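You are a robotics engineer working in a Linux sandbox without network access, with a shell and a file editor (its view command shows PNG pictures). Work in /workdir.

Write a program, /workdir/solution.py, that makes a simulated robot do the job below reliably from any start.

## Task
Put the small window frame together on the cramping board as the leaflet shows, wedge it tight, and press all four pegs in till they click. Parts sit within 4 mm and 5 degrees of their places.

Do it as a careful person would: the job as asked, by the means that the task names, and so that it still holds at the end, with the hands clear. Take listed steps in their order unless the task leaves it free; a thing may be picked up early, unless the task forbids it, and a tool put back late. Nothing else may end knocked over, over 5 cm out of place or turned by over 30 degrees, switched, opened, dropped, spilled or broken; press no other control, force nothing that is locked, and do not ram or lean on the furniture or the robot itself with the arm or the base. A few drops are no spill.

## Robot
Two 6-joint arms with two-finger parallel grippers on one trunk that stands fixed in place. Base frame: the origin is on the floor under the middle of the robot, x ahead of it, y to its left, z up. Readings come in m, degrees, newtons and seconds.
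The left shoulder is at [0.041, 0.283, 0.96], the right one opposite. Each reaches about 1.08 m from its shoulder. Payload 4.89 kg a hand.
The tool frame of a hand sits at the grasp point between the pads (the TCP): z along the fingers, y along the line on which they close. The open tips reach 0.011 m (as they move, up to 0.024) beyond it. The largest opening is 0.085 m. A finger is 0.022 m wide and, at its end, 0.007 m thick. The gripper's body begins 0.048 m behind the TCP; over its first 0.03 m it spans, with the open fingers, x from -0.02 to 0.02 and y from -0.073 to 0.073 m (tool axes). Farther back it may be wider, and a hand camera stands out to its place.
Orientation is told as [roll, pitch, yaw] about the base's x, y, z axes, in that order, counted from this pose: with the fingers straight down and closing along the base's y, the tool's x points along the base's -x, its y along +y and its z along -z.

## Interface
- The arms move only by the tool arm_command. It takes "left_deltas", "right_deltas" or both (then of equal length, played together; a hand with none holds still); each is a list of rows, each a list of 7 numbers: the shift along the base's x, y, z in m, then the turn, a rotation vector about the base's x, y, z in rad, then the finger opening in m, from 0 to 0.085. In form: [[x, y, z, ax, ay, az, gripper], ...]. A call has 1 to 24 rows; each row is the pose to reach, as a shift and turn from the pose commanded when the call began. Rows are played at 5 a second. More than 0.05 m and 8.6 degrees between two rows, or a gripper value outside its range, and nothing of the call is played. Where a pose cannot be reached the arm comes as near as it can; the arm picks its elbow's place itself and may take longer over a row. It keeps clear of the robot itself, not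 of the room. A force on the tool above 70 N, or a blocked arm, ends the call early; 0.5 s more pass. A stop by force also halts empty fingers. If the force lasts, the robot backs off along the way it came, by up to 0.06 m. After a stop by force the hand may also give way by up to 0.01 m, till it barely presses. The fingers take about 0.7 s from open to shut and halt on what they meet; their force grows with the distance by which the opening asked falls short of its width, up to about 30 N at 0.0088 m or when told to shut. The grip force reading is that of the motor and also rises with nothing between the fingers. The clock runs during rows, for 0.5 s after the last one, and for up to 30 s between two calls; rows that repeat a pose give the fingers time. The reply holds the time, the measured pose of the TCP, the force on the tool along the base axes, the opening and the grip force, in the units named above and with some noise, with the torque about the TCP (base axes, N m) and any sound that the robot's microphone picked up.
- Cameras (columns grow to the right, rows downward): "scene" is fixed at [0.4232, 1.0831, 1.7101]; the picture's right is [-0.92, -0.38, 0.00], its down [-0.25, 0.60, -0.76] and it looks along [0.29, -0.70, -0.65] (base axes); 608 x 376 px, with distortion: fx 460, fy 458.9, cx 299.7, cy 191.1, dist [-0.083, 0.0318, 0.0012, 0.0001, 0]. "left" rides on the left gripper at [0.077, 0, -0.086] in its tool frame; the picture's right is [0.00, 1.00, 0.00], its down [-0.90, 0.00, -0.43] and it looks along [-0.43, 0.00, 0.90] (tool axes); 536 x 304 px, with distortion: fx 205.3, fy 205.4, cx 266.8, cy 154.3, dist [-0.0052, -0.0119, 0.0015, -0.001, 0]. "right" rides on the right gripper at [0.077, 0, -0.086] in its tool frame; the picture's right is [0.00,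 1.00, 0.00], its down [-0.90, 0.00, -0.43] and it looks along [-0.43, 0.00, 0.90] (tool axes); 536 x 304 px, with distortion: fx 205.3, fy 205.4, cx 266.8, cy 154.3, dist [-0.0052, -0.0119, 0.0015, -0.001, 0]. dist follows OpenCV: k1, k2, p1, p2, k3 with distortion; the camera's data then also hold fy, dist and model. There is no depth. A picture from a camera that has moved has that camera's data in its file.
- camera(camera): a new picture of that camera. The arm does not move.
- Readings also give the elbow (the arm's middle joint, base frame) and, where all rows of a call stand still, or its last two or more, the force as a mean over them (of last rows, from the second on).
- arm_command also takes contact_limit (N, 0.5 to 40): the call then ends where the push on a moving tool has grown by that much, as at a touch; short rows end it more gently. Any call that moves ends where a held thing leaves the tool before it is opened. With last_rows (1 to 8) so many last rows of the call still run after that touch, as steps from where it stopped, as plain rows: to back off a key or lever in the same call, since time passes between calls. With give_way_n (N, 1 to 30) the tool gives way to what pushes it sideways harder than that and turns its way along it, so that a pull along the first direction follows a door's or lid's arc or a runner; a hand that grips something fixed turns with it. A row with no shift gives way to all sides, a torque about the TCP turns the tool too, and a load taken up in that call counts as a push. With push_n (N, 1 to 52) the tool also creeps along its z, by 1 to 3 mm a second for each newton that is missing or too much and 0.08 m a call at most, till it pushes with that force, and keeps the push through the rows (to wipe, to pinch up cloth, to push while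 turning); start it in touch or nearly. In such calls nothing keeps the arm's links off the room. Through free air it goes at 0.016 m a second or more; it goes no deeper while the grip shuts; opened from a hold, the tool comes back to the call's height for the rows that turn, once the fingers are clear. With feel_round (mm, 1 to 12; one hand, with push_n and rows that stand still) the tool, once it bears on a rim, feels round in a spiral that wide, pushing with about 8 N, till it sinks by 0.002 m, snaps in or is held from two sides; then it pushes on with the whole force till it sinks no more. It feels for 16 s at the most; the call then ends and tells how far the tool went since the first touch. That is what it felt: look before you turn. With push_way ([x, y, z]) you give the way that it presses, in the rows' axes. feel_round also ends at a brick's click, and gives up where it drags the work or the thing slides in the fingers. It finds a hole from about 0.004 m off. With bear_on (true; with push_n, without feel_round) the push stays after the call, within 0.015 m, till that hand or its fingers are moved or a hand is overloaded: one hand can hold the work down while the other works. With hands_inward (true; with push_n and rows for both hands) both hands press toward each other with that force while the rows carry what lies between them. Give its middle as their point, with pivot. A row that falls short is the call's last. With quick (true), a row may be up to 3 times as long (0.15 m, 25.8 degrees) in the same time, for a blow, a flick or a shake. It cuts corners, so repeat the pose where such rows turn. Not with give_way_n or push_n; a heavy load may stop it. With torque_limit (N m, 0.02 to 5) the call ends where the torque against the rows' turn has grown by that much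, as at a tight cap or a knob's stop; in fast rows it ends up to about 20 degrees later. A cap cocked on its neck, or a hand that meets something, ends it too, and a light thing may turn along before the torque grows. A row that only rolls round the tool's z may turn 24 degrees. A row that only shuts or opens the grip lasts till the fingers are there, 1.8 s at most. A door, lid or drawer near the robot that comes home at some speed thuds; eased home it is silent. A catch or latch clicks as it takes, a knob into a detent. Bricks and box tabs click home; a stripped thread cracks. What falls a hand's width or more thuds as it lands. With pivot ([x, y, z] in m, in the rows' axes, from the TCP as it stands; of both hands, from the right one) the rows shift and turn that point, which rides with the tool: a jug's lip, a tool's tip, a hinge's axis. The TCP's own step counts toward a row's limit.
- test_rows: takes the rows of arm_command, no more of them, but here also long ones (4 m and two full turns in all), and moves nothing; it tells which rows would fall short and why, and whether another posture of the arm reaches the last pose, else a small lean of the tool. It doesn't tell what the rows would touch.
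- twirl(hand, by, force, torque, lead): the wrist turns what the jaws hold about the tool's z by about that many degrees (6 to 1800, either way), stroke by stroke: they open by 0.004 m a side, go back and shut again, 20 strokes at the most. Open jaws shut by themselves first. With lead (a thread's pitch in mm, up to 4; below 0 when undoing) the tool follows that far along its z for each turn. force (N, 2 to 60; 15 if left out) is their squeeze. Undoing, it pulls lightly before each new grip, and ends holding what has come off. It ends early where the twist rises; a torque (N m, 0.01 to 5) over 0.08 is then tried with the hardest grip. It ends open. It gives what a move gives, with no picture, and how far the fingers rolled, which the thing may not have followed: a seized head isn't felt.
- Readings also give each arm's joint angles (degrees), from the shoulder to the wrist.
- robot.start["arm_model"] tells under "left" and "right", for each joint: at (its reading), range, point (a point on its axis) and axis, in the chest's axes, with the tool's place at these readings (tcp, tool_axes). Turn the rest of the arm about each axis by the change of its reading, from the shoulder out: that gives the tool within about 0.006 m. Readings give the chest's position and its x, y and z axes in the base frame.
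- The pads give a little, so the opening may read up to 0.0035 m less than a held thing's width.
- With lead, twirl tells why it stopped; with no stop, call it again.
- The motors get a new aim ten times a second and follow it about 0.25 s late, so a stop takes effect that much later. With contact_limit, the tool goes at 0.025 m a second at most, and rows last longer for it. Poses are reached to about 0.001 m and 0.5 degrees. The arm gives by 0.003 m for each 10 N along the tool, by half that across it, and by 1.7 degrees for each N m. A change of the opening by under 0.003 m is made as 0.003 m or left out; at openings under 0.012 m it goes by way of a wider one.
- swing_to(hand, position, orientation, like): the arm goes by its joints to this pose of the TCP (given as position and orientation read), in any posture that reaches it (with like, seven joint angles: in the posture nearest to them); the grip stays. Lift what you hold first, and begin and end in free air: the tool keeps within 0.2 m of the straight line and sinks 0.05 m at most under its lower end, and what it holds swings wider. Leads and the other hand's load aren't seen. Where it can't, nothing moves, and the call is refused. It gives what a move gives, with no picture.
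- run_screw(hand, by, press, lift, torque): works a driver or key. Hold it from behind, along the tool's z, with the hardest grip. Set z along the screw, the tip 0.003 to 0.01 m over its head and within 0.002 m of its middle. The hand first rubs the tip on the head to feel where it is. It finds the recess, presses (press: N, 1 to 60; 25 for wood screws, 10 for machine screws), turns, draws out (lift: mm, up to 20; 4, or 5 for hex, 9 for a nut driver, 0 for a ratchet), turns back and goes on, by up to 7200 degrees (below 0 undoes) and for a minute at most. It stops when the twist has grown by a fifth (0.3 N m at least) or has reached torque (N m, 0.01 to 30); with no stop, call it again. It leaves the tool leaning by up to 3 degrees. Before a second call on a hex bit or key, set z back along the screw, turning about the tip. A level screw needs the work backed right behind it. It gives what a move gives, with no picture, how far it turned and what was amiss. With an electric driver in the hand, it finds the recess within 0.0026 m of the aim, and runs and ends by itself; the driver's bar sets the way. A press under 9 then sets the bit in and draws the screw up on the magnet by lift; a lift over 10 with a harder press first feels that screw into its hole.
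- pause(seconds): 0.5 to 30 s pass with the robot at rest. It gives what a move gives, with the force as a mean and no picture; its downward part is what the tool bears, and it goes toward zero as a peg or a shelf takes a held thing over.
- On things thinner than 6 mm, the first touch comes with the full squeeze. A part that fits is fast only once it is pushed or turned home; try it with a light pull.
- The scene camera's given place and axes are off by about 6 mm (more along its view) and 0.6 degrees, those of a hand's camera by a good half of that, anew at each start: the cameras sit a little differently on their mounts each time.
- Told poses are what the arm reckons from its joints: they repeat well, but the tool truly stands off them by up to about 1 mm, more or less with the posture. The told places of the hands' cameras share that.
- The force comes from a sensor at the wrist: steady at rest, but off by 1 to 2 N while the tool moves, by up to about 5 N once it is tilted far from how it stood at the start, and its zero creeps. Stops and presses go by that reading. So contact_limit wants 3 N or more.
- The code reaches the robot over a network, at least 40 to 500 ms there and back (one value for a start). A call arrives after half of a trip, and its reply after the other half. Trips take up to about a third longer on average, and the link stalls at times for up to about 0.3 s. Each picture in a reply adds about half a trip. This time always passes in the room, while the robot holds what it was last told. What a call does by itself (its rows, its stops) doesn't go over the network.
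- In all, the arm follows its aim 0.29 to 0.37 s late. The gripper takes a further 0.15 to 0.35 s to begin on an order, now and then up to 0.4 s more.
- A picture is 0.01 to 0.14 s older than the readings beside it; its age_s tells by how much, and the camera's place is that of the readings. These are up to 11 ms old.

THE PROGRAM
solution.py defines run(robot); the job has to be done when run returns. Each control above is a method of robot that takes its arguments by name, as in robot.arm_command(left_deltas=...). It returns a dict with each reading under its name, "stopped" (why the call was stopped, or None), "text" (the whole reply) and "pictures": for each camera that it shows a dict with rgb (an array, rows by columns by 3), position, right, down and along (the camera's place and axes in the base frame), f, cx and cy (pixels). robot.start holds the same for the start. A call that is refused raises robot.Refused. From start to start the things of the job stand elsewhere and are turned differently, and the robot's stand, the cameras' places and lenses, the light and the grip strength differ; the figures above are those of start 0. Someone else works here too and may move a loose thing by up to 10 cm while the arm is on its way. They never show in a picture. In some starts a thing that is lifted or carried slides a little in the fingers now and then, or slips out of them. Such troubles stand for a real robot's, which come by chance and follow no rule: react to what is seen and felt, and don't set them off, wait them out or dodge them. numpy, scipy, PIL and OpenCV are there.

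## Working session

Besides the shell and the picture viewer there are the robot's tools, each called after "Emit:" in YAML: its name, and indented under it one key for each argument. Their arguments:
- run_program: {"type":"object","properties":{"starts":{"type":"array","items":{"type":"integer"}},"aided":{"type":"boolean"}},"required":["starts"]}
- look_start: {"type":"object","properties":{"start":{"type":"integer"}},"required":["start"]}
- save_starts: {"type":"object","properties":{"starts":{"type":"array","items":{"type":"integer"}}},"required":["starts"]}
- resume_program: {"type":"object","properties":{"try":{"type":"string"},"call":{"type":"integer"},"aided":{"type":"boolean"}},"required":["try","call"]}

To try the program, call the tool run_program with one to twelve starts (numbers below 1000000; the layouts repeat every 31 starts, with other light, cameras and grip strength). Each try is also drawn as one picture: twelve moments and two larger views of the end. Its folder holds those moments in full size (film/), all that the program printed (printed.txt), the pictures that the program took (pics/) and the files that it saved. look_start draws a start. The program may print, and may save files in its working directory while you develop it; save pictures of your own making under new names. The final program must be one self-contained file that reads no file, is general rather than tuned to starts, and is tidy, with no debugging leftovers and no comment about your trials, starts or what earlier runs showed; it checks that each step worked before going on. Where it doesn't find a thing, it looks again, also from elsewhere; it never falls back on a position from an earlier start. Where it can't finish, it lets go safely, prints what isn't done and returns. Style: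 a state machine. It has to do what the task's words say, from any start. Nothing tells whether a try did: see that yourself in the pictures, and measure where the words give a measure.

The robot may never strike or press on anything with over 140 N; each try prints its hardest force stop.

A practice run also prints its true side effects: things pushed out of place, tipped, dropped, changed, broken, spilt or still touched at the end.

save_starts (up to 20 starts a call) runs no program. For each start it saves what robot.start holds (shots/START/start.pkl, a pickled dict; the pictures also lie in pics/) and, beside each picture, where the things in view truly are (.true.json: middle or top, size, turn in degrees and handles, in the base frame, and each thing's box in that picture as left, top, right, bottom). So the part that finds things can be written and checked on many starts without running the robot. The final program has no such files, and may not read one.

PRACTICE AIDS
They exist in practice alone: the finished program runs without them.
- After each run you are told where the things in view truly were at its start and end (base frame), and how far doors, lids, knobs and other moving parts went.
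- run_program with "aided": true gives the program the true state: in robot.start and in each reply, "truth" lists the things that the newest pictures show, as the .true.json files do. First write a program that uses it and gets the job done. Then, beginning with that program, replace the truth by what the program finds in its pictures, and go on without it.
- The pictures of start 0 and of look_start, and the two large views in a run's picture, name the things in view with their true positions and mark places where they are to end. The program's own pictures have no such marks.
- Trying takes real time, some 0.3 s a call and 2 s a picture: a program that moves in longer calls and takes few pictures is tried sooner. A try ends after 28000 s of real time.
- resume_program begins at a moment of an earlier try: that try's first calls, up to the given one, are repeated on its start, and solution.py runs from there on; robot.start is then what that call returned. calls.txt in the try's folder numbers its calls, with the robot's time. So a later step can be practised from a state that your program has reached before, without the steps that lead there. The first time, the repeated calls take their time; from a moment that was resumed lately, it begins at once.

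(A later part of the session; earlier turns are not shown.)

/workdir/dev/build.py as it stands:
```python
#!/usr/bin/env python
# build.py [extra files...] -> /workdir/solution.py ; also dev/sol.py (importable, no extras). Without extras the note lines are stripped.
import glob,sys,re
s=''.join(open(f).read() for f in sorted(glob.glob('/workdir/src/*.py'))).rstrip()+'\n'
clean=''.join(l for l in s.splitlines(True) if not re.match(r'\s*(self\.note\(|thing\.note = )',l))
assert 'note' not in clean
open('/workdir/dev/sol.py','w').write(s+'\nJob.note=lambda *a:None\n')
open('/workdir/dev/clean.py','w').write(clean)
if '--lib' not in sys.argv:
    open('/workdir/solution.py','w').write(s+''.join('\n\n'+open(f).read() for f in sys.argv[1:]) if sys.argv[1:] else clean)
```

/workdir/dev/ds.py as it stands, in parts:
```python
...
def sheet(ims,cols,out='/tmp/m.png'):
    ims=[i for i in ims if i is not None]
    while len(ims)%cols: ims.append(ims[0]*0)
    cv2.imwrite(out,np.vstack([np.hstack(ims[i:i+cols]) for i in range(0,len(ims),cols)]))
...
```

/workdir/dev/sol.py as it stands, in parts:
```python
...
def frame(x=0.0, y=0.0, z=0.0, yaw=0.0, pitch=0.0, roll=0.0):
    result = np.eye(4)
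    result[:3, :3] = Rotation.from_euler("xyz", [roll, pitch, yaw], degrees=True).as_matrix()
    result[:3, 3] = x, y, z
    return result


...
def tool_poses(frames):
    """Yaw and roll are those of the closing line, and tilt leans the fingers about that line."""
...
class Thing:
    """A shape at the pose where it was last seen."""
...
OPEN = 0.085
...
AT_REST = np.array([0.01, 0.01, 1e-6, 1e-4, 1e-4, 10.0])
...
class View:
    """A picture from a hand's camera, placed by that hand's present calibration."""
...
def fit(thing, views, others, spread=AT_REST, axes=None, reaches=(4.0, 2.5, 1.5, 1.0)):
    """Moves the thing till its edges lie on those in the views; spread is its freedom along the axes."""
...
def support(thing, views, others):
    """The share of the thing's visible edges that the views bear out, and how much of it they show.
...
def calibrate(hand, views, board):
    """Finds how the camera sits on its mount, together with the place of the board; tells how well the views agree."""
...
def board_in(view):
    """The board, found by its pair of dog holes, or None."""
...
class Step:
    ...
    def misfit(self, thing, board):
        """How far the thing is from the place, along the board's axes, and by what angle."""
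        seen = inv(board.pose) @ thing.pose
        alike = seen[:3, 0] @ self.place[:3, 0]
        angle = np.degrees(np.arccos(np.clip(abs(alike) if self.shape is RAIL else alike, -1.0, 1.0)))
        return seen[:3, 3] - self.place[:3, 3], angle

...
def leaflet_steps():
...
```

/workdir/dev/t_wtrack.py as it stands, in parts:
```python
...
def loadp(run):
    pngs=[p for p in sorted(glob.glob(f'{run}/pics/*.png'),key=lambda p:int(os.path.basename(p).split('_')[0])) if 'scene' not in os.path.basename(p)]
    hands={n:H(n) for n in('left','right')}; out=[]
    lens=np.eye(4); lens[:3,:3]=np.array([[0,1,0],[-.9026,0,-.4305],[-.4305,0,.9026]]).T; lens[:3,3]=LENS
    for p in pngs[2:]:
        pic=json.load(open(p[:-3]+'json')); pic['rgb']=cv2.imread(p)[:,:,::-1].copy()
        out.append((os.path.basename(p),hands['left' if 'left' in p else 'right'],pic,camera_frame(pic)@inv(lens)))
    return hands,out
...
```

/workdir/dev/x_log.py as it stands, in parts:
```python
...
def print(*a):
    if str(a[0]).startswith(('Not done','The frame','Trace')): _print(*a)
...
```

```bash
cd /workdir/dev && export OMP_NUM_THREADS=1 && for s in 96 97 98 99 100 101 102 103 104 105 106 107; do echo -n "$s: "; grep -h "wedge left\|drive_wedge" ../runs/029_start$s/trace.txt | awk '{ if ($3=="drive_wedge") printf " |%s", $4; else printf " %s", $NF }'; echo -n "   end"; grep -h " end " ../runs/029_start$s/trace.txt | grep -o "wedge', \[[^]]*\]" | tr -d "wedge'" | tr '\n' ' '; echo; done; python t_wtrack.py 029_start96 029_start97 029_start98 029_start100 | awk '/start/{print; n=0; next} {if (n++<9) print}'
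```

```text
96:  |left 4.8 0.8 1.0 -0.0 |right 3.1 0.2   end, [0.2, 2.9, 0.4] , [-0.2, 2.7, -0.1] 
97:  |left 2.2 0.7 -0.2 |right 2.0 0.5 -0.3   end, [-0.8, 2.7, -0.0] , [0.3, 2.8, -0.1] 
98:  |left 3.7 0.6 0.6 -0.3 |right 3.6 0.0   end, [-0.2, 3.0, -0.2] , [-0.1, 3.3, 0.6] 
99:  |left 2.2 1.1 -0.3 |right 2.2 -0.1   end, [0.2, 3.2, -0.4] , [-0.1, 2.5, -0.1] 
100:  |left 2.1 0.7 -0.3 |right 2.6 0.0   end, [0.1, 2.8, -0.4] , [0.1, 3.1, 0.2] 
101:  |left 2.3 0.3 |right 3.2 0.6 -0.2   end, [0.1, 2.5, -0.1] , [0.1, 3.3, 0.2] 
102:  |left 3.2 0.6 -0.1 |right 3.8 0.9 0.1   end, [0.4, 3.6, 1.0] , [0.2, 3.6, 0.4] 
103:  |left 4.1 0.5 -0.2 |right 3.2 1.0 -0.2   end, [0.2, 3.2, 0.3] , [-0.0, 3.6, 0.5] 
104:  |left 1.5 0.4 0.4 -0.9 |right 2.4 0.1   end, [0.1, 3.7, -0.3] , [-0.0, 2.7, -0.1] 
105:  |left -0.1 |right 0.0   end, [-0.1, 2.3, -0.4] , [0.1, 2.3, -0.5] 
106:  |left 2.3 0.2 |right 1.2 0.1   end, [0.2, 2.4, 0.1] , [0.3, 2.8, -0.2] 
107:  |left 1.5 0.0 |right 1.5 -0.2   end, [0.3, 2.7, -0.1] , [0.2, 3.2, 0.1] 
029_start96 [ 0.8038 -0.0304  0.762 ]
291_left.png  -0.5  -1.6   -  
293_left.png  -0.3   2.4   -  
295_left.png  -0.3   2.3   -  
298_left.png  -0.3   3.3   -  
302_left.png  -0.3   2.9   -  
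331_left.png   -     -    -0.5
333_left.png   -     -     2.3
337_left.png   0.2   3.2   2.0
413_right.png  -0.1   3.1   2.6
029_start97 [0.8037 0.0199 0.762 ]
280_left.png   0.2   0.3   -  
283_left.png   0.2   1.5   -  
285_left.png   0.1   2.6   -  
289_left.png   0.1   2.5   -  
311_left.png   0.3   2.7   -  
337_left.png   -     -     0.3
339_left.png   -     -     1.8
341_left.png   -     -     2.6
345_left.png   0.7   3.7   2.6
029_start98 [ 0.803  -0.0796  0.762 ]
330_left.png  -0.5  -1.4   -  
332_left.png  -0.6   1.6   -  
334_left.png  -0.6   1.6   -  
336_left.png  -0.4   2.5   -  
340_left.png  -0.6   2.5   -  
393_right.png   -     -    -0.2
395_right.png   -     -     3.2
399_right.png  -0.1   3.1   3.1
470_right.png  -0.3   2.6   2.7
029_start100 [ 0.8037 -0.1302  0.762 ]
308_right.png   0.1   0.2   -  
310_right.png   0.0   1.7   -  
312_right.png   0.1   2.7   -  
316_right.png  -0.0   2.3   -  
335_left.png   -     2.0   -  
373_right.png   -     -     0.2
375_right.png   -     -     2.7
379_right.png   0.5   2.5   2.5
452_right.png   0.2   2.4   2.4
```

```bash
cd /workdir && grep -A4 -B2 "fingers came down" runs/02[469]_*/trace.txt | sed 's#runs/##; s#/trace.txt##' | cut -c1-170 | head -70
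```

```text
024_start80-[79 179s] bring left rail pic 25
024_start80-[81 183s]    plan right transfer 0.0 [0.717, -0.291, 0.769, 12.981, 0.0, -0.0] [0.778, 0.066, 0.791, -0.02, 0.0, -0.0]
024_start80:[84 190s]   TROUBLE the fingers came down on something
024_start80-[84 190s] recover left rail pic 26
024_start80-[89 195s]   lost rail [0.717, -0.292, 0.755] (0.15, 0.88) pic 27
024_start80-[89 195s] search left rail pic 28
024_start80-[95 206s]   recall rail [0.722, -0.294, 0.755] 0.0 False
--
026_start89-[236 513s] bring left wedge pic 56
026_start89-[239 522s]    plan left transfer 0.2 [0.695, 0.41, 0.769, -12.687, 0.0, 0.0] [0.7, 0.076, 0.791, -110.054, 0.0, -0.0]
026_start89:[242 530s]   TROUBLE the fingers came down on something
026_start89-[242 530s] recover left wedge pic 57
026_start89-[247 535s]   lost wedge [0.683, 0.412, 0.752] (0.17, 1.0) pic 58
026_start89-[247 535s] search left wedge pic 59
026_start89-[253 548s]   recall wedge [0.697, 0.417, 0.752] 0.0 False
--
029_start102-[37 62s] bring far stile pic 17
029_start102-[40 100s]    plan left transfer 0.1 [0.887, 0.437, 0.775, -7.966, 0.0, -0.0] [0.802, 0.05, 0.797, -89.991, -0.0, -0.0]
029_start102:[43 106s]   TROUBLE the fingers came down on something
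029_start102-[43 106s] recover far stile pic 18
029_start102-[50 115s]   lost stile [0.887, 0.437, 0.755] (0.23, 0.77) pic 20
029_start102-[50 115s] search far stile pic 21
029_start102-[56 125s]   recall stile [0.892, 0.429, 0.755] 0.0 False
```

```bash
cd /workdir && python - <<'E'
from PIL import Image, ImageDraw
import glob
def pics(s): return [p for p in sorted(glob.glob(f'runs/030_start{s}/pics/*.png'),key=lambda p:int(p.split('/')[-1].split('_')[0])) if not p.split('/')[-1].startswith('000')]
fs=pics(113)[16:28]
o=Image.new('RGB',(402*4,228*3))
for i,f in enumerate(fs):
    m=Image.open(f).convert('RGB').resize((402,228)); ImageDraw.Draw(m).text((5,5),f.split('/')[-1],fill=(255,255,0)); o.paste(m,(402*(i%4),228*(i//4)))
o.save('v/s113.png')
E
```

```text
(no output)
```

View /workdir/v/s113.png

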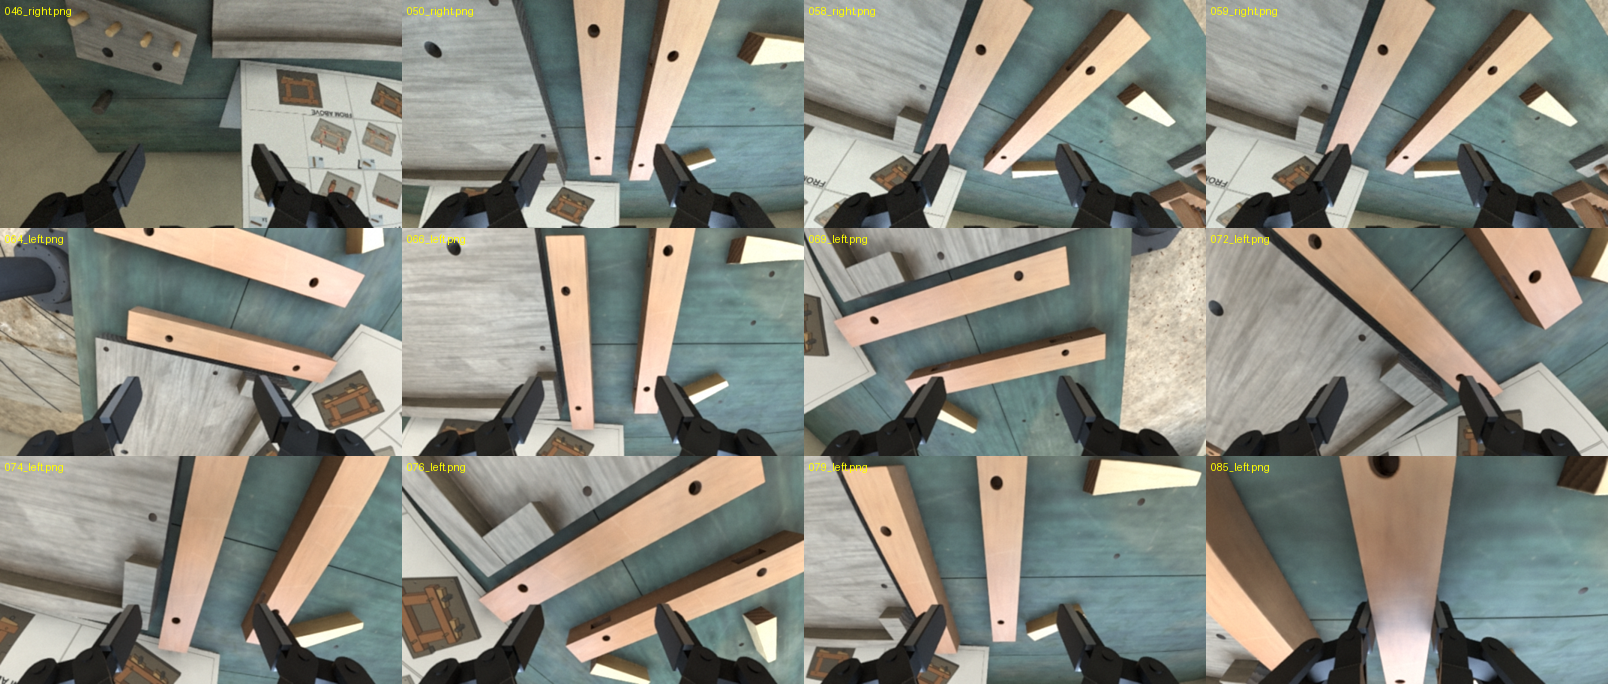

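```bash
cd /workdir && cmp solution.py dev/final_030.py && cmp solution.py runs/030_start108/solution.py && echo same
```

```text
same
```

Emit:
run_program:
  starts: [120,121,122,123,124,125,126,127,128,129,130,131]

```text
start 120: the program ran to its end; ended at 903 s after 438 calls; force stops 0; side effects: none; picture: runs/032_start120/film.png
truly, at the start (base frame, m): frame stile middle [0.968, 0.342, 0.755], turned 16.0 degrees; frame rail middle [0.719, -0.165, 0.755], turned 7.0 degrees; cramp wedge middle [0.683, 0.413, 0.752], turned -13.0 degrees; frame stile middle [0.823, 0.494, 0.755], turned -7.0 degrees; frame rail middle [0.748, -0.301, 0.755], turned -83.0 degrees; cramp wedge middle [0.744, 0.307, 0.752], turned -102.0 degrees; round dog middle [1.005, -0.311, 0.77], turned 6.0 degrees; round dog middle [0.875, -0.369, 0.77], turned 142.0 degrees; frame peg middle [0.875, -0.159, 0.773], turned -5.0 degrees; frame peg middle [0.872, -0.203, 0.773], turned -5.0 degrees; frame peg middle [0.868, -0.247, 0.773], turned -5.0 degrees; frame peg middle [0.865, -0.29, 0.773], turned -5.0 degrees; power switch middle [0.394, -0.62, 0.875], turned to 90.0 degrees (shut 0.0, open 90.0); planer plug middle [0.433, -0.56, 0.62], turned -90.0 degrees
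truly, at the end (base frame, m): frame stile middle [0.758, 0.07, 0.777], turned -90.0 degrees; frame rail middle [0.833, 0.165, 0.777], turned 0.0 degrees; cramp wedge middle [0.728, 0.158, 0.774], turned -95.0 degrees; frame stile middle [0.908, 0.07, 0.777], turned 90.0 degrees; frame rail middle [0.833, -0.025, 0.777], turned 0.0 degrees; cramp wedge middle [0.728, -0.012, 0.774], turned -95.0 degrees; round dog middle [0.705, -0.015, 0.772], turned 30.0 degrees; round dog middle [0.705, 0.155, 0.772], turned -177.0 degrees; frame peg middle [0.903, 0.165, 0.791], turned 24.0 degrees; frame peg middle [0.763, 0.165, 0.791], turned 20.0 degrees; power switch middle [0.394, -0.62, 0.875], turned to 90.0 degrees (shut 0.0, open 90.0); planer plug middle [0.433, -0.56, 0.62], turned -90.0 degrees
truly, parts that move: power switch turns from 0 (shut) to 90 (open) degrees: 90 at the start, 90 to 90 on the way, 90 at the end
right wedge: the wedge slipped from the fingers
The frame is together, wedged and pegged.

start 121: the program ran to its end; ended at 731 s after 400 calls; force stops 0; side effects: none; picture: runs/032_start121/film.png
truly, at the start (base frame, m): frame stile middle [0.854, 0.124, 0.755], turned 178.0 degrees; frame rail middle [0.741, -0.384, 0.755], turned 5.0 degrees; cramp wedge middle [0.769, 0.285, 0.752], turned -47.0 degrees; frame stile middle [0.774, 0.2, 0.755], turned 178.0 degrees; frame rail middle [0.75, -0.515, 0.755], turned 171.0 degrees; cramp wedge middle [1.019, 0.268, 0.752], turned -20.0 degrees; round dog middle [1.042, -0.457, 0.77], turned -117.0 degrees; round dog middle [0.764, -0.323, 0.77], turned -138.0 degrees; frame peg middle [0.888, -0.354, 0.773], turned 0.0 degrees; frame peg middle [0.887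, -0.398, 0.773], turned 0.0 degrees; frame peg middle [0.887, -0.442, 0.773], turned 0.0 degrees; frame peg middle [0.887, -0.486, 0.773], turned 0.0 degrees
truly, at the end (base frame, m): frame stile middle [0.758, -0.13, 0.777], turned -90.0 degrees; frame rail middle [0.833, -0.225, 0.777], turned 0.0 degrees; cramp wedge middle [0.728, -0.043, 0.774], turned -95.0 degrees; frame stile middle [0.908, -0.13, 0.777], turned 90.0 degrees; frame rail middle [0.833, -0.035, 0.777], turned 180.0 degrees; cramp wedge middle [0.728, -0.212, 0.774], turned -95.0 degrees; round dog middle [0.705, -0.215, 0.772], turned -92.0 degrees; round dog middle [0.705, -0.045, 0.772], turned -104.0 degrees; frame peg middle [0.763, -0.035, 0.791], turned 11.0 degrees; frame peg middle [0.903, -0.225, 0.791], turned 15.0 degrees; frame peg middle [0.763, -0.225, 0.791], turned 15.0 degrees; frame peg middle [0.903, -0.035, 0.791], turned 37.0 degrees
truly, parts that move: power switch turns from 0 (shut) to 90 (open) degrees: 90 at the start, 90 to 90 on the way, 90 at the end
The frame is together, wedged and pegged.

start 122: the program ran to its end; ended at 813 s after 430 calls; force stops 0; side effects: none; picture: runs/032_start122/film.png
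truly, at the start (base frame, m): frame stile middle [0.806, 0.301, 0.755], turned 174.0 degrees; frame rail middle [0.9, -0.371, 0.755], turned 2.0 degrees; cramp wedge middle [0.769, 0.547, 0.752], turned -115.0 degrees; frame stile middle [0.9, 0.396, 0.755], turned -1.0 degrees; frame rail middle [0.684, -0.212, 0.755], turned 113.0 degrees; cramp wedge middle [0.998, 0.52, 0.752], turned -121.0 degrees; round dog middle [0.967, 0.116, 0.77], turned -34.0 degrees; round dog middle [0.771, -0.134, 0.77], turned 56.0 degrees; frame peg middle [0.926, -0.17, 0.773], turned 4.0 degrees; frame peg middle [0.929, -0.213, 0.773], turned 4.0 degrees; frame peg middle [0.933, -0.257, 0.773], turned 4.0 degrees; frame peg middle [0.936, -0.301, 0.773], turned 4.0 degrees; power switch middle [0.394, -0.62, 0.875], turned to 90.0 degrees (shut 0.0, open 90.0)
truly, at the end (base frame, m): frame stile middle [0.908, 0.07, 0.777], turned 90.0 degrees; frame rail middle [0.833, 0.166, 0.777], turned 0.0 degrees; cramp wedge middle [0.728, 0.158, 0.774], turned -95.0 degrees; frame stile middle [0.758, 0.072, 0.777], turned -90.0 degrees; frame rail middle [0.833, -0.024, 0.777], turned 180.0 degrees; cramp wedge middle [0.728, -0.013, 0.774], turned -95.0 degrees; round dog middle [0.705, -0.015, 0.772], turned -55.0 degrees; round dog middle [0.705, 0.155, 0.772], turned 84.0 degrees; frame peg middle [0.903, -0.025, 0.791], turned 8.0 degrees; frame peg middle [0.903, 0.165, 0.791], turned 29.0 degrees; frame peg middle [0.763, 0.167, 0.791], turned 31.0 degrees; frame peg middle [0.763, -0.023, 0.791], turned 31.0 degrees; power switch middle [0.394, -0.62, 0.875], turned to 90.0 degrees (shut 0.0, open 90.0); planer plug middle [0.433, -0.56, 0.62], turned -90.0 degrees
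truly, parts that move: power switch turns from 0 (shut) to 90 (open) degrees: 90 at the start, 90 to 90 on the way, 90 at the end
right wedge: the wedge slipped from the fingers
The frame is together, wedged and pegged.

start 123: the program ran to its end; ended at 873 s after 408 calls; force stops 0; side effects: none; picture: runs/032_start123/film.png
truly, at the start (base frame, m): frame stile middle [0.804, 0.103, 0.755], turned -170.0 degrees; frame rail middle [0.725, -0.403, 0.755], turned -2.0 degrees; cramp wedge middle [0.73, 0.309, 0.752], turned -135.0 degrees; frame stile middle [0.889, 0.202, 0.755], turned -179.0 degrees; frame rail middle [0.829, -0.546, 0.755], turned 86.0 degrees; cramp wedge middle [0.913, 0.405, 0.752], turned -5.0 degrees; round dog middle [0.966, -0.183, 0.77], turned -26.0 degrees; round dog middle [0.983, -0.267, 0.77], turned -11.0 degrees; frame peg middle [0.898, -0.349, 0.773], turned 6.0 degrees; frame peg middle [0.903, -0.393, 0.773], turned 6.0 degrees; frame peg middle [0.908, -0.437, 0.773], turned 6.0 degrees; frame peg middle [0.913, -0.48, 0.773], turned 6.0 degrees; peg block middle [0.929, -0.412, 0.752], turned -84.0 degrees
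truly, at the end (base frame, m): frame stile middle [0.908, -0.13, 0.777], turned 90.0 degrees; frame rail middle [0.833, -0.034, 0.777], turned 0.0 degrees; cramp wedge middle [0.728, -0.213, 0.774], turned -95.0 degrees; frame stile middle [0.758, -0.129, 0.777], turned -90.0 degrees; frame rail middle [0.833, -0.224, 0.777], turned 180.0 degrees; cramp wedge middle [0.728, -0.042, 0.774], turned -95.0 degrees; round dog middle [0.705, -0.215, 0.772], turned -4.0 degrees; round dog middle [0.705, -0.045, 0.772], turned 11.0 degrees; frame peg middle [0.763, -0.034, 0.791], turned 28.0 degrees; frame peg middle [0.903, -0.035, 0.791], turned 45.0 degrees; frame peg middle [0.763, -0.224, 0.791], turned 17.0 degrees; baluster middle [0.738, 0.58, 0.829], turned -90.0 degrees; drilled block middle [0.738, 0.58, 0.752], turned -90.0 degrees
truly, parts that move: power switch turns from 0 (shut) to 90 (open) degrees: 90 at the start, 90 to 90 on the way, 90 at the end
The frame is together, wedged and pegged.

start 124: the program ran to its end; ended at 897 s after 420 calls; force stops 0; side effects: none; picture: runs/032_start124/film.png
truly, at the start (base frame, m): frame stile middle [0.801, 0.255, 0.755], turned 166.0 degrees; frame rail middle [0.723, -0.202, 0.755], turned -178.0 degrees; cramp wedge middle [0.73, 0.524, 0.752], turned -32.0 degrees; frame stile middle [0.797, 0.356, 0.755], turned -179.0 degrees; frame rail middle [0.728, -0.336, 0.755], turned 47.0 degrees; cramp wedge middle [0.875, 0.472, 0.752], turned 18.0 degrees; round dog middle [1.006, -0.205, 0.77], turned 105.0 degrees; round dog middle [0.94, -0.216, 0.77], turned -174.0 degrees; frame peg middle [0.881, -0.275, 0.773], turned -13.0 degrees; frame peg middle [0.871,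 -0.318, 0.773], turned -13.0 degrees; frame peg middle [0.861, -0.361, 0.773], turned -13.0 degrees; frame peg middle [0.851, -0.404, 0.773], turned -13.0 degrees; power switch middle [0.394, -0.67, 0.875], turned to 90.0 degrees (shut 0.0, open 90.0); planer plug middle [0.433, -0.61, 0.62], turned -90.0 degrees
truly, at the end (base frame, m): frame stile middle [0.908, 0.019, 0.777], turned 90.0 degrees; frame rail middle [0.833, -0.075, 0.777], turned 180.0 degrees; cramp wedge middle [0.728, -0.062, 0.774], turned -95.0 degrees; frame stile middle [0.758, 0.02, 0.777], turned -90.0 degrees; frame rail middle [0.833, 0.115, 0.777], turned 0.0 degrees; cramp wedge middle [0.728, 0.107, 0.774], turned -95.0 degrees; round dog middle [0.705, -0.065, 0.772], turned 111.0 degrees; round dog middle [0.705, 0.105, 0.772], turned -154.0 degrees; frame peg middle [0.763, -0.075, 0.791], turned 4.0 degrees; frame peg middle [0.903, 0.114, 0.791], turned 16.0 degrees; frame peg middle [0.763, 0.115, 0.791], turned 20.0 degrees; frame peg middle [0.903, -0.076, 0.791], turned 13.0 degrees; power switch middle [0.394, -0.67, 0.875], turned to 90.0 degrees (shut 0.0, open 90.0); planer plug middle [0.433, -0.61, 0.62], turned -90.0 degrees
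truly, parts that move: power switch turns from 0 (shut) to 90 (open) degrees: 90 at the start, 90 to 90 on the way, 90 at the end
The frame is together, wedged and pegged.

start 125: the program ran to its end; ended at 841 s after 419 calls; force stops 0; side effects: none; picture: runs/032_start125/film.png
truly, at the start (base frame, m): frame stile middle [0.768, 0.305, 0.755], turned 17.0 degrees; frame rail middle [0.747, -0.151, 0.755], turned 6.0 degrees; cramp wedge middle [0.712, 0.601, 0.752], turned 114.0 degrees; frame stile middle [0.808, 0.4, 0.755], turned 180.0 degrees; frame rail middle [0.675, -0.318, 0.755], turned 105.0 degrees; cramp wedge middle [0.768, 0.49, 0.752], turned -12.0 degrees; round dog middle [0.831, -0.297, 0.77], turned 61.0 degrees; round dog middle [0.807, -0.246, 0.77], turned 122.0 degrees; frame peg middle [0.889, -0.174, 0.773], turned 0.0 degrees; frame peg middle [0.889, -0.218, 0.773], turned 0.0 degrees; frame peg middle [0.889, -0.262, 0.773], turned 0.0 degrees; frame peg middle [0.889, -0.306, 0.773], turned 0.0 degrees; power switch middle [0.394, -0.62, 0.875], turned to 90.0 degrees (shut 0.0, open 90.0); planer plug middle [0.433, -0.56, 0.62], turned -90.0 degrees
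truly, at the end (base frame, m): frame stile middle [0.758, 0.07, 0.777], turned -90.0 degrees; frame rail middle [0.833, -0.025, 0.777], turned 0.0 degrees; cramp wedge middle [0.728, -0.012, 0.774], turned -95.0 degrees; frame stile middle [0.908, 0.07, 0.777], turned 90.0 degrees; frame rail middle [0.833, 0.165, 0.777], turned 180.0 degrees; cramp wedge middle [0.728, 0.157, 0.774], turned -95.0 degrees; round dog middle [0.705, -0.015, 0.772], turned 77.0 degrees; round dog middle [0.705, 0.155, 0.772], turned 151.0 degrees; frame peg middle [0.903, 0.165, 0.791], turned 25.0 degrees; frame peg middle [0.763, -0.025, 0.791], turned 9.0 degrees; frame peg middle [0.763, 0.165, 0.791], turned 29.0 degrees; frame peg middle [0.903, -0.025, 0.791], turned 21.0 degrees; power switch middle [0.394, -0.62, 0.875], turned to 90.0 degrees (shut 0.0, open 90.0); planer plug middle [0.433, -0.56, 0.62], turned -90.0 degrees
truly, parts that move: power switch turns from 0 (shut) to 90 (open) degrees: 90 at the start, 90 to 90 on the way, 90 at the end
The frame is together, wedged and pegged.

start 126: the program ran to its end; ended at 683 s after 295 calls; force stops 0; side effects: none; picture: runs/032_start126/film.png
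truly, at the start (base frame, m): frame stile middle [0.842, 0.151, 0.755], turned 166.0 degrees; frame rail middle [0.729, -0.358, 0.755], turned -4.0 degrees; cramp wedge middle [0.877, 0.388, 0.752], turned -12.0 degrees; frame stile middle [0.911, 0.264, 0.755], turned -177.0 degrees; frame rail middle [0.762, -0.47, 0.755], turned -161.0 degrees; cramp wedge middle [0.865, 0.332, 0.752], turned 1.0 degrees; round dog middle [0.996, -0.304, 0.77], turned -125.0 degrees; round dog middle [0.892, -0.288, 0.752], turned -93.0 degrees; frame peg middle [0.889, -0.326, 0.773], turned 0.0 degrees; frame peg middle [0.889, -0.37, 0.773], turned 0.0 degrees; frame peg middle [0.889, -0.414, 0.773], turned 0.0 degrees; frame peg middle [0.889, -0.458, 0.773], turned 0.0 degrees; power switch middle [0.394, -0.77, 0.875], turned to 90.0 degrees (shut 0.0, open 90.0); planer plug middle [0.433, -0.71, 0.62], turned -90.0 degrees
truly, at the end (base frame, m): frame stile middle [0.758, -0.079, 0.777], turned -90.0 degrees; frame rail middle [0.833, 0.015, 0.777], turned 0.0 degrees; cramp wedge middle [0.877, 0.388, 0.752], turned -12.0 degrees; frame stile middle [0.908, -0.08, 0.777], turned 90.0 degrees; frame rail middle [0.833, -0.175, 0.777], turned 180.0 degrees; cramp wedge middle [0.865, 0.332, 0.752], turned 1.0 degrees; round dog middle [0.705, 0.005, 0.772], turned -100.0 degrees; round dog middle [0.892, -0.288, 0.752], turned -93.0 degrees; frame peg middle [0.889, -0.326, 0.773], turned 0.0 degrees; frame peg middle [0.889, -0.37, 0.773], turned 0.0 degrees; frame peg middle [0.889, -0.414, 0.773], turned 0.0 degrees; frame peg middle [0.889, -0.458, 0.773], turned 0.0 degrees; baluster middle [0.738, 0.63, 0.829], turned -90.0 degrees; drilled block middle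 [0.738, 0.63, 0.752], turned -90.0 degrees
truly, parts that move: power switch turns from 0 (shut) to 90 (open) degrees: 90 at the start, 90 to 90 on the way, 90 at the end
right dog: the grip on the dog is not right
right dog: there is no way to get at the dog
right dog: there is no way to get at the dog
right dog: there is no way to get at the dog
right dog: there is no way to get at the dog
right dog: there is no way to get at the dog
right dog: there is no way to get at the dog
right dog: there is no way to get at the dog
right dog: there is no way to get at the dog
right dog: there is no way to get at the dog
right dog: there is no way to get at the dog
right dog: there is no way to get at the dog
right dog: there is no way to get at the dog
right dog: there is no way to get at the dog
Not done: right dog, left wedge, right wedge, far left peg, far right peg, near left peg, near right peg

start 127: the program ran to its end; ended at 1112 s after 485 calls; force stops 0; side effects: none; picture: runs/032_start127/film.png
truly, at the start (base frame, m): frame stile middle [0.816, 0.197, 0.755], turned 4.0 degrees; frame rail middle [0.729, -0.28, 0.755], turned 6.0 degrees; cramp wedge middle [0.793, 0.467, 0.752], turned 8.0 degrees; frame stile middle [0.808, 0.276, 0.755], turned 177.0 degrees; frame rail middle [0.74, -0.444, 0.755], turned 78.0 degrees; cramp wedge middle [0.871, 0.383, 0.752], turned 2.0 degrees; round dog middle [0.84, -0.353, 0.77], turned 9.0 degrees; round dog middle [0.894, -0.47, 0.77], turned -143.0 degrees; frame peg middle [1.013, -0.267, 0.773], turned -30.0 degrees; frame peg middle [0.991, -0.306, 0.773], turned -30.0 degrees; frame peg middle [0.969, -0.344, 0.773], turned -30.0 degrees; frame peg middle [0.947, -0.382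, 0.773], turned -30.0 degrees
truly, at the end (base frame, m): frame stile middle [0.758, -0.03, 0.777], turned -90.0 degrees; frame rail middle [0.833, 0.065, 0.777], turned 0.0 degrees; cramp wedge middle [0.728, -0.112, 0.774], turned -95.0 degrees; frame stile middle [0.908, -0.03, 0.777], turned 90.0 degrees; frame rail middle [0.833, -0.125, 0.777], turned 180.0 degrees; cramp wedge middle [0.728, 0.058, 0.774], turned -95.0 degrees; round dog middle [0.705, 0.055, 0.772], turned 46.0 degrees; round dog middle [0.705, -0.115, 0.772], turned -118.0 degrees; frame peg middle [0.763, -0.125, 0.791], turned -22.0 degrees; frame peg middle [0.903, 0.065, 0.791], turned -5.0 degrees; frame peg middle [0.763, 0.065, 0.791], turned -5.0 degrees; frame peg middle [0.903, -0.125, 0.791], turned -12.0 degrees; power switch middle [0.394, -0.72, 0.875], turned to 90.0 degrees (shut 0.0, open 90.0); baluster middle [0.738, 0.68, 0.829], turned -90.0 degrees; planer plug middle [0.433, -0.66, 0.62], turned -90.0 degrees
truly, parts that move: power switch turns from 0 (shut) to 90 (open) degrees: 90 at the start, 90 to 90 on the way, 90 at the end
left wedge: the grip on the wedge is not right
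left wedge: the wedge slipped from the fingers
The frame is together, wedged and pegged.

start 128: the program ran to its end; ended at 917 s after 460 calls; force stops 0; side effects: none; picture: runs/032_start128/film.png
truly, at the start (base frame, m): frame stile middle [0.77, 0.301, 0.755], turned 19.0 degrees; frame rail middle [0.717, -0.231, 0.755], turned -13.0 degrees; cramp wedge middle [0.794, 0.443, 0.752], turned -2.0 degrees; frame stile middle [0.787, 0.58, 0.755], turned -4.0 degrees; frame rail middle [0.769, -0.404, 0.755], turned -104.0 degrees; cramp wedge middle [1.091, 0.359, 0.752], turned 125.0 degrees; round dog middle [0.978, -0.093, 0.77], turned -96.0 degrees; round dog middle [1.056, -0.347, 0.77], turned -132.0 degrees; frame peg middle [0.879, -0.212, 0.773], turned -3.0 degrees; frame peg middle [0.877, -0.256, 0.773], turned -3.0 degrees; frame peg middle [0.875, -0.3, 0.773], turned -3.0 degrees; frame peg middle [0.873, -0.344, 0.773], turned -3.0 degrees; peg block middle [0.9, -0.279, 0.752], turned -93.0 degrees
truly, at the end (base frame, m): frame stile middle [0.908, 0.02, 0.777], turned 90.0 degrees; frame rail middle [0.833, 0.116, 0.777], turned 0.0 degrees; cramp wedge middle [0.728, 0.108, 0.774], turned -95.0 degrees; frame stile middle [0.758, 0.021, 0.777], turned -90.0 degrees; frame rail middle [0.833, -0.074, 0.777], turned 180.0 degrees; cramp wedge middle [0.728, -0.062, 0.774], turned -95.0 degrees; round dog middle [0.705, 0.105, 0.772], turned -71.0 degrees; round dog middle [0.705, -0.065, 0.772], turned -119.0 degrees; frame peg middle [0.763, -0.074, 0.791], turned 9.0 degrees; frame peg middle [0.903, -0.075, 0.791], turned 12.0 degrees; frame peg middle [0.903, 0.115, 0.791], turned 30.0 degrees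; frame peg middle [0.763, 0.116, 0.791], turned 16.0 degrees; power switch middle [0.394, -0.67, 0.875], turned to 90.0 degrees (shut 0.0, open 90.0); planer plug middle [0.433, -0.61, 0.62], turned -90.0 degrees
truly, parts that move: power switch turns from 0 (shut) to 90 (open) degrees: 90 at the start, 90 to 90 on the way, 90 at the end
left wedge: the wedge slipped from the fingers
right wedge: the wedge slipped from the fingers
The frame is together, wedged and pegged.

start 129: the program ran to its end; ended at 2243 s after 574 calls; force stops 1, the hardest at 70 N; side effects: none; picture: runs/032_start129/film.png
truly, at the start (base frame, m): frame stile middle [0.814, 0.151, 0.755], turned 175.0 degrees; frame rail middle [0.764, -0.298, 0.755], turned 10.0 degrees; cramp wedge middle [0.749, 0.367, 0.752], turned -29.0 degrees; frame stile middle [0.796, 0.235, 0.755], turned -179.0 degrees; frame rail middle [0.783, -0.435, 0.755], turned -7.0 degrees; cramp wedge middle [0.887, 0.332, 0.752], turned 81.0 degrees; round dog middle [0.834, -0.517, 0.77], turned -60.0 degrees; frame peg middle [0.966, -0.331, 0.773], turned -8.0 degrees; frame peg middle [0.96, -0.375, 0.773], turned -8.0 degrees; frame peg middle [0.954, -0.419, 0.773], turned -8.0 degrees; frame peg middle [0.947, -0.462, 0.773], turned -8.0 degrees; power switch middle [0.394, -0.77, 0.875], turned to 90.0 degrees (shut 0.0, open 90.0)
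truly, at the end (base frame, m): frame stile middle [0.907, -0.088, 0.777], turned 90.0 degrees; frame rail middle [0.832, -0.183, 0.777], turned 0.0 degrees; cramp wedge middle [0.728, 0.008, 0.774], turned -95.0 degrees; frame stile middle [0.757, -0.087, 0.777], turned -90.0 degrees; frame rail middle [0.833, 0.007, 0.777], turned 0.0 degrees; cramp wedge middle [0.887, 0.332, 0.752], turned 81.0 degrees; round dog middle [0.705, 0.005, 0.772], turned -11.0 degrees; round dog middle [0.705, -0.165, 0.772], turned -88.0 degrees; baluster middle [0.738, 0.63, 0.829], turned -90.0 degrees; drilled block middle [0.738, 0.63, 0.752], turned -90.0 degrees
truly, parts that move: power switch turns from 0 (shut) to 90 (open) degrees: 90 at the start, 90 to 90 on the way, 90 at the end
left wedge: not to be found: rail
left wedge: not to be found: rail
left wedge: not to be found: rail
left wedge: not to be found: rail
Not done: left wedge, right wedge, far left peg, far right peg, near left peg, near right peg

start 130: the program ran to its end; ended at 850 s after 412 calls; force stops 0; side effects: none; picture: runs/032_start130/film.png
truly, at the start (base frame, m): frame stile middle [0.844, 0.207, 0.755], turned -4.0 degrees; frame rail middle [0.735, -0.304, 0.755], turned -26.0 degrees; cramp wedge middle [0.811, 0.356, 0.752], turned -156.0 degrees; frame stile middle [0.827, 0.278, 0.755], turned 179.0 degrees; frame rail middle [0.743, -0.482, 0.755], turned 62.0 degrees; cramp wedge middle [1.001, 0.345, 0.752], turned 171.0 degrees; round dog middle [0.952, -0.506, 0.77], turned 31.0 degrees; round dog middle [1.079, -0.392, 0.77], turned 65.0 degrees; frame peg middle [0.881, -0.271, 0.773], turned 6.0 degrees; frame peg middle [0.886, -0.314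, 0.773], turned 6.0 degrees; frame peg middle [0.891, -0.358, 0.773], turned 6.0 degrees; frame peg middle [0.895, -0.402, 0.773], turned 6.0 degrees; peg block middle [0.912, -0.333, 0.752], turned -84.0 degrees
truly, at the end (base frame, m): frame stile middle [0.758, -0.031, 0.777], turned -90.0 degrees; frame rail middle [0.833, 0.064, 0.777], turned 0.0 degrees; cramp wedge middle [0.728, 0.057, 0.774], turned -95.0 degrees; frame stile middle [0.908, -0.031, 0.777], turned 90.0 degrees; frame rail middle [0.833, -0.126, 0.777], turned 0.0 degrees; cramp wedge middle [0.728, -0.113, 0.774], turned -95.0 degrees; round dog middle [0.705, 0.055, 0.772], turned 63.0 degrees; round dog middle [0.705, -0.115, 0.772], turned 87.0 degrees; frame peg middle [0.763, 0.064, 0.791], turned 34.0 degrees; frame peg middle [0.763, -0.126, 0.791], turned 24.0 degrees; frame peg middle [0.903, -0.126, 0.791], turned 15.0 degrees; frame peg middle [0.903, 0.064, 0.791], turned 43.0 degrees; power switch middle [0.394, -0.72, 0.875], turned to 90.0 degrees (shut 0.0, open 90.0); baluster middle [0.738, 0.68, 0.829], turned -90.0 degrees; planer plug middle [0.433, -0.66, 0.62], turned -90.0 degrees
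truly, parts that move: power switch turns from 0 (shut) to 90 (open) degrees: 90 at the start, 90 to 90 on the way, 90 at the end
The frame is together, wedged and pegged.

start 131: the program ran to its end; ended at 830 s after 413 calls; force stops 0; side effects: none; picture: runs/032_start131/film.png
truly, at the start (base frame, m): frame stile middle [0.943, 0.212, 0.755], turned -95.0 degrees; frame rail middle [0.764, -0.353, 0.755], turned -13.0 degrees; cramp wedge middle [0.72, 0.221, 0.752], turned -84.0 degrees; frame stile middle [0.862, 0.236, 0.755], turned 90.0 degrees; frame rail middle [0.783, -0.51, 0.755], turned -112.0 degrees; cramp wedge middle [0.727, 0.379, 0.752], turned 139.0 degrees; round dog middle [0.944, -0.325, 0.77], turned -117.0 degrees; round dog middle [1.134, -0.377, 0.77], turned 86.0 degrees; frame peg middle [0.91, -0.408, 0.773], turned -1.0 degrees; frame peg middle [0.91, -0.452, 0.773], turned -1.0 degrees; frame peg middle [0.909, -0.496, 0.773], turned -1.0 degrees; frame peg middle [0.909, -0.54, 0.773], turned -1.0 degrees; baluster middle [0.738, 0.58, 0.829], turned -90.0 degrees; drilled block middle [0.738, 0.58, 0.752], turned -90.0 degrees; peg block middle [0.933, -0.475, 0.752], turned -91.0 degrees
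truly, at the end (base frame, m): frame stile middle [0.758, -0.13, 0.777], turned -90.0 degrees; frame rail middle [0.833, -0.224, 0.777], turned 0.0 degrees; cramp wedge middle [0.728, -0.043, 0.774], turned -95.0 degrees; frame stile middle [0.908, -0.13, 0.777], turned 90.0 degrees; frame rail middle [0.833, -0.035, 0.777], turned 180.0 degrees; cramp wedge middle [0.728, -0.212, 0.774], turned -95.0 degrees; round dog middle [0.705, -0.045, 0.772], turned -30.0 degrees; round dog middle [0.705, -0.215, 0.772], turned 86.0 degrees; frame peg middle [0.903, -0.225, 0.791], turned 18.0 degrees; frame peg middle [0.763, -0.035, 0.791], turned 28.0 degrees; frame peg middle [0.903, -0.035, 0.791], turned 38.0 degrees; frame peg middle [0.763, -0.225, 0.791], turned 14.0 degrees; baluster middle [0.738, 0.58, 0.829], turned -90.0 degrees; drilled block middle [0.738, 0.58, 0.752], turned -90.0 degrees
The frame is together, wedged and pegged.
```

```bash
cd /workdir; cat > dev/sheet.py <<'E'
# sheet.py RUN from_file_number count [cols] -> v/sheet.png
from PIL import Image, ImageDraw
import glob,sys
num=lambda p:int(p.split('/')[-1].split('_')[0])
fs=[p for p in sorted(glob.glob(f'/workdir/runs/{sys.argv[1]}/pics/*.png'),key=num) if num(p)>=max(1,int(sys.argv[2]))][:int(sys.argv[3])]
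c=int(sys.argv[4]) if len(sys.argv)>4 else 4; w=1608//c; h=w*304//536
o=Image.new('RGB',(w*c,h*((len(fs)+c-1)//c)))
for i,f in enumerate(fs):
    m=Image.open(f).convert('RGB').resize((w,h)); ImageDraw.Draw(m).text((5,5),f.split('/')[-1],fill=(255,255,0)); o.paste(m,(w*(i%c),h*(i//c)))
o.save('/workdir/v/sheet.png')
E
ls runs/032_start129/pics/*.png | sed 's#.*/##; s/.png//' | sort -n | tr '\n' ' ' | cut -c1-1100; python dev/sheet.py 032_start129 255 16
```

```text
000_left 000_right 000_scene 005_left 008_left 010_left 013_left 015_left 018_left 020_left 023_left 025_left 029_right 032_right 034_right 037_right 039_right 042_right 044_right 046_right 050_right 056_right 060_right 068_right 071_right 082_right 084_right 095_right 098_right 104_right 109_right 117_right 119_right 125_right 134_right 136_right 142_right 145_right 153_right 155_right 161_right 170_right 173_left 179_left 183_left 191_left 194_left 200_left 209_left 212_right 221_right 230_right 232_right 241_right 249_right 252_left 257_left 262_left 269_left 271_left 277_left 279_left 281_left 283_left 285_left 289_left 291_left 294_left 296_left 299_left 302_right 304_right 306_right 309_right 311_right 314_right 316_right 319_right 321_right 325_left 328_right 331_right 333_right 336_left 340_right 343_left 347_right 350_left 353_right 356_left 360_right 363_left 366_right 370_left 373_right 376_left 378_left 381_left 383_left 386_left 387_left 389_left 392_right 394_right 396_right 399_right 401_right 403_right 406_left 410_right 412_right 414_right 416_right 420_left 423_righ
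```

View /workdir/v/sheet.png

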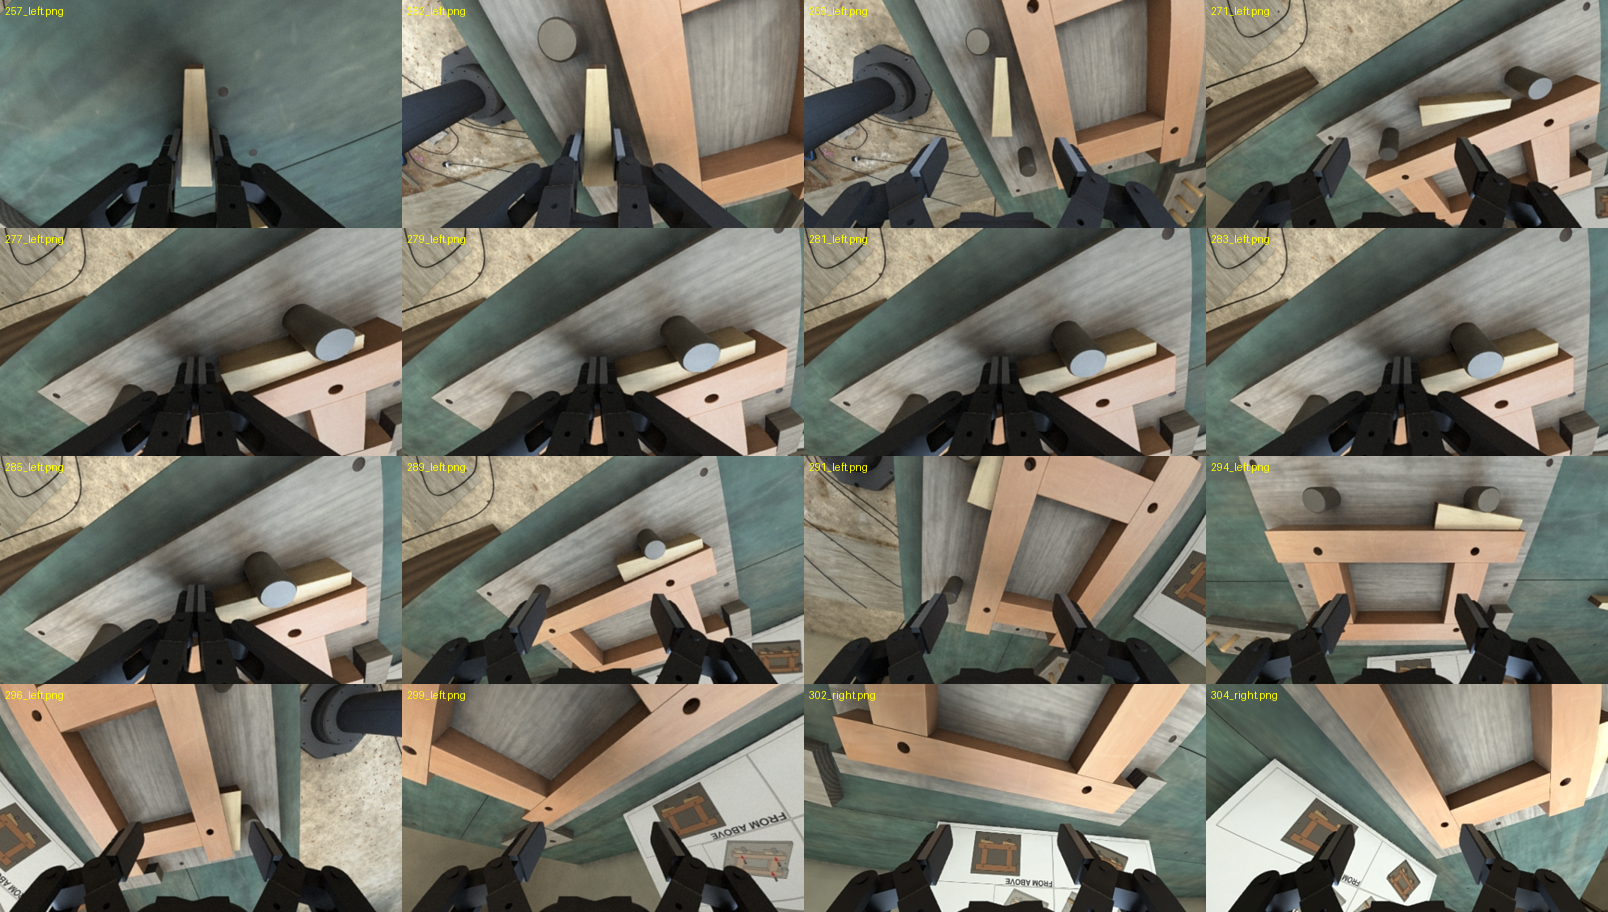

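```bash
cd /workdir/dev && export OMP_NUM_THREADS=1 && python build.py x_log.py && cat > t_ftrack.py <<'E'
from t_wtrack import *
run=sys.argv[1]; lo,hi=int(sys.argv[2]),int(sys.argv[3])
hands,P=loadp('/workdir/runs/'+run); V=lambda i,o=OPEN:View(P[i][1],P[i][2],P[i][3],o)
r0=next(i for i,p in enumerate(P) if p[1].name=='right'); n0=r0-8
b=board_in(V(n0-1))
for h,i0 in(('left',n0),('right',r0)): calibrate(hands[h],[V(i) for i in range(i0,i0+4)],b)
st=leaflet_steps()
for i in range(len(P)):
    if not lo<=int(P[i][0][:3])<=hi: continue
    v=V(i); o=[]
    for k in (0,3):
        best=[]
        for y in (0,-.004,-.008):
            th=[Thing(s.shape,b.pose@frame(y=y)@s.place) for s in st[:4]]; t=th[k]; oth=[b]+[x for x in th if x is not t]
            fit(t,[v],oth,AT_REST,reaches=(4.,2.5,1.5,1.)); s,sh=support(t,[v],oth); best.append((round(s,2),round(sh,2),np.round(st[k].misfit(t,b)[0][:2]*1000,1).tolist()))
        m=max(best); o.append(str(m[2]) if m[0]>.7 and m[1]>.2 else '-')
    print(P[i][0],np.round(tool_poses(P[i][3]),3).tolist(),*o)
E
python t_ftrack.py 032_start129 205 296; sed -n '222,250p' ../runs/032_start129/calls.txt | tr '\n' ';'
```

```text
209_left.png [0.759, -0.077, 0.869, -89.903, 0.221, -0.272] [1.0, 2.0] [0.6, 2.0]
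212_right.png [0.833, -0.515, 0.855, -20.198, 0.532, -0.09] - -
221_right.png [0.705, 0.006, 0.839, 24.786, 0.305, -0.315] - [-0.2, 0.7]
230_right.png [0.704, 0.004, 0.871, 24.795, 0.272, -0.29] [0.3, 0.2] [-0.2, 0.3]
232_right.png [0.959, -0.183, 0.855, 1.112, 14.712, 0.015] [-0.1, 1.5] -
241_right.png [0.7, -0.165, 0.839, 13.129, 14.732, 0.058] - -
249_right.png [0.694, -0.167, 0.869, 13.111, 14.716, 0.062] [0.2, 0.2] [-0.1, 0.9]
252_left.png [0.759, 0.362, 0.854, -28.379, 0.228, 0.083] - -
257_left.png [0.759, 0.363, 0.768, -28.388, 0.227, 0.057] - -
262_left.png [0.7, -0.074, 0.808, -109.881, 0.043, 0.159] - [0.8, -0.1]
269_left.png [0.699, -0.073, 0.869, -109.87, 0.069, 0.132] [0.8, 2.2] [0.6, 1.6]
271_left.png [0.67, -0.122, 0.854, -29.615, 5.237, -0.23] - [0.7, 2.0]
277_left.png [0.7, -0.082, 0.793, -29.68, 5.49, -0.641] - -
279_left.png [0.7, -0.062, 0.793, -29.698, 5.425, -0.591] - -
281_left.png [0.7, -0.053, 0.793, -29.701, 5.413, -0.58] - -
283_left.png [0.7, -0.05, 0.793, -29.705, 5.428, -0.572] - -
285_left.png [0.7, -0.049, 0.793, -29.697, 5.412, -0.587] - -
289_left.png [0.694, -0.054, 0.869, -29.706, 5.421, -0.593] - [-0.1, -5.9]
291_left.png [0.762, -0.093, 0.881, -74.841, 4.752, 0.196] [0.3, -6.1] [-0.2, -6.0]
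294_left.png [0.774, -0.078, 0.881, -0.062, 4.427, 0.225] [0.0, -6.0] [-0.0, -5.6]
296_left.png [0.764, -0.052, 0.879, 75.038, -0.416, 0.224] [0.2, -5.2] [0.0, -5.6]
222 448.9 s arm_command;223 452.5 s arm_command;224 452.7 s camera;225 454.2 s arm_command;226 456.9 s arm_command;227 458.7 s arm_command;228 460.3 s arm_command;229 461.5 s arm_command;230 463.9 s arm_command;231 464.0 s camera;232 468.0 s arm_command;233 468.2 s camera;234 469.9 s arm_command;235 472.4 s arm_command;236 475.4 s arm_command;237 478.4 s arm_command;238 478.6 s camera;239 484.1 s arm_command;240 484.2 s camera;241 487.7 s arm_command;242 487.9 s camera;243 489.9 s arm_command;244 490.1 s camera;245 491.8 s arm_command;246 491.9 s camera;247 493.8 s arm_command;248 495.0 s arm_command;249 497.2 s arm_command;250 497.4 s camera;
```

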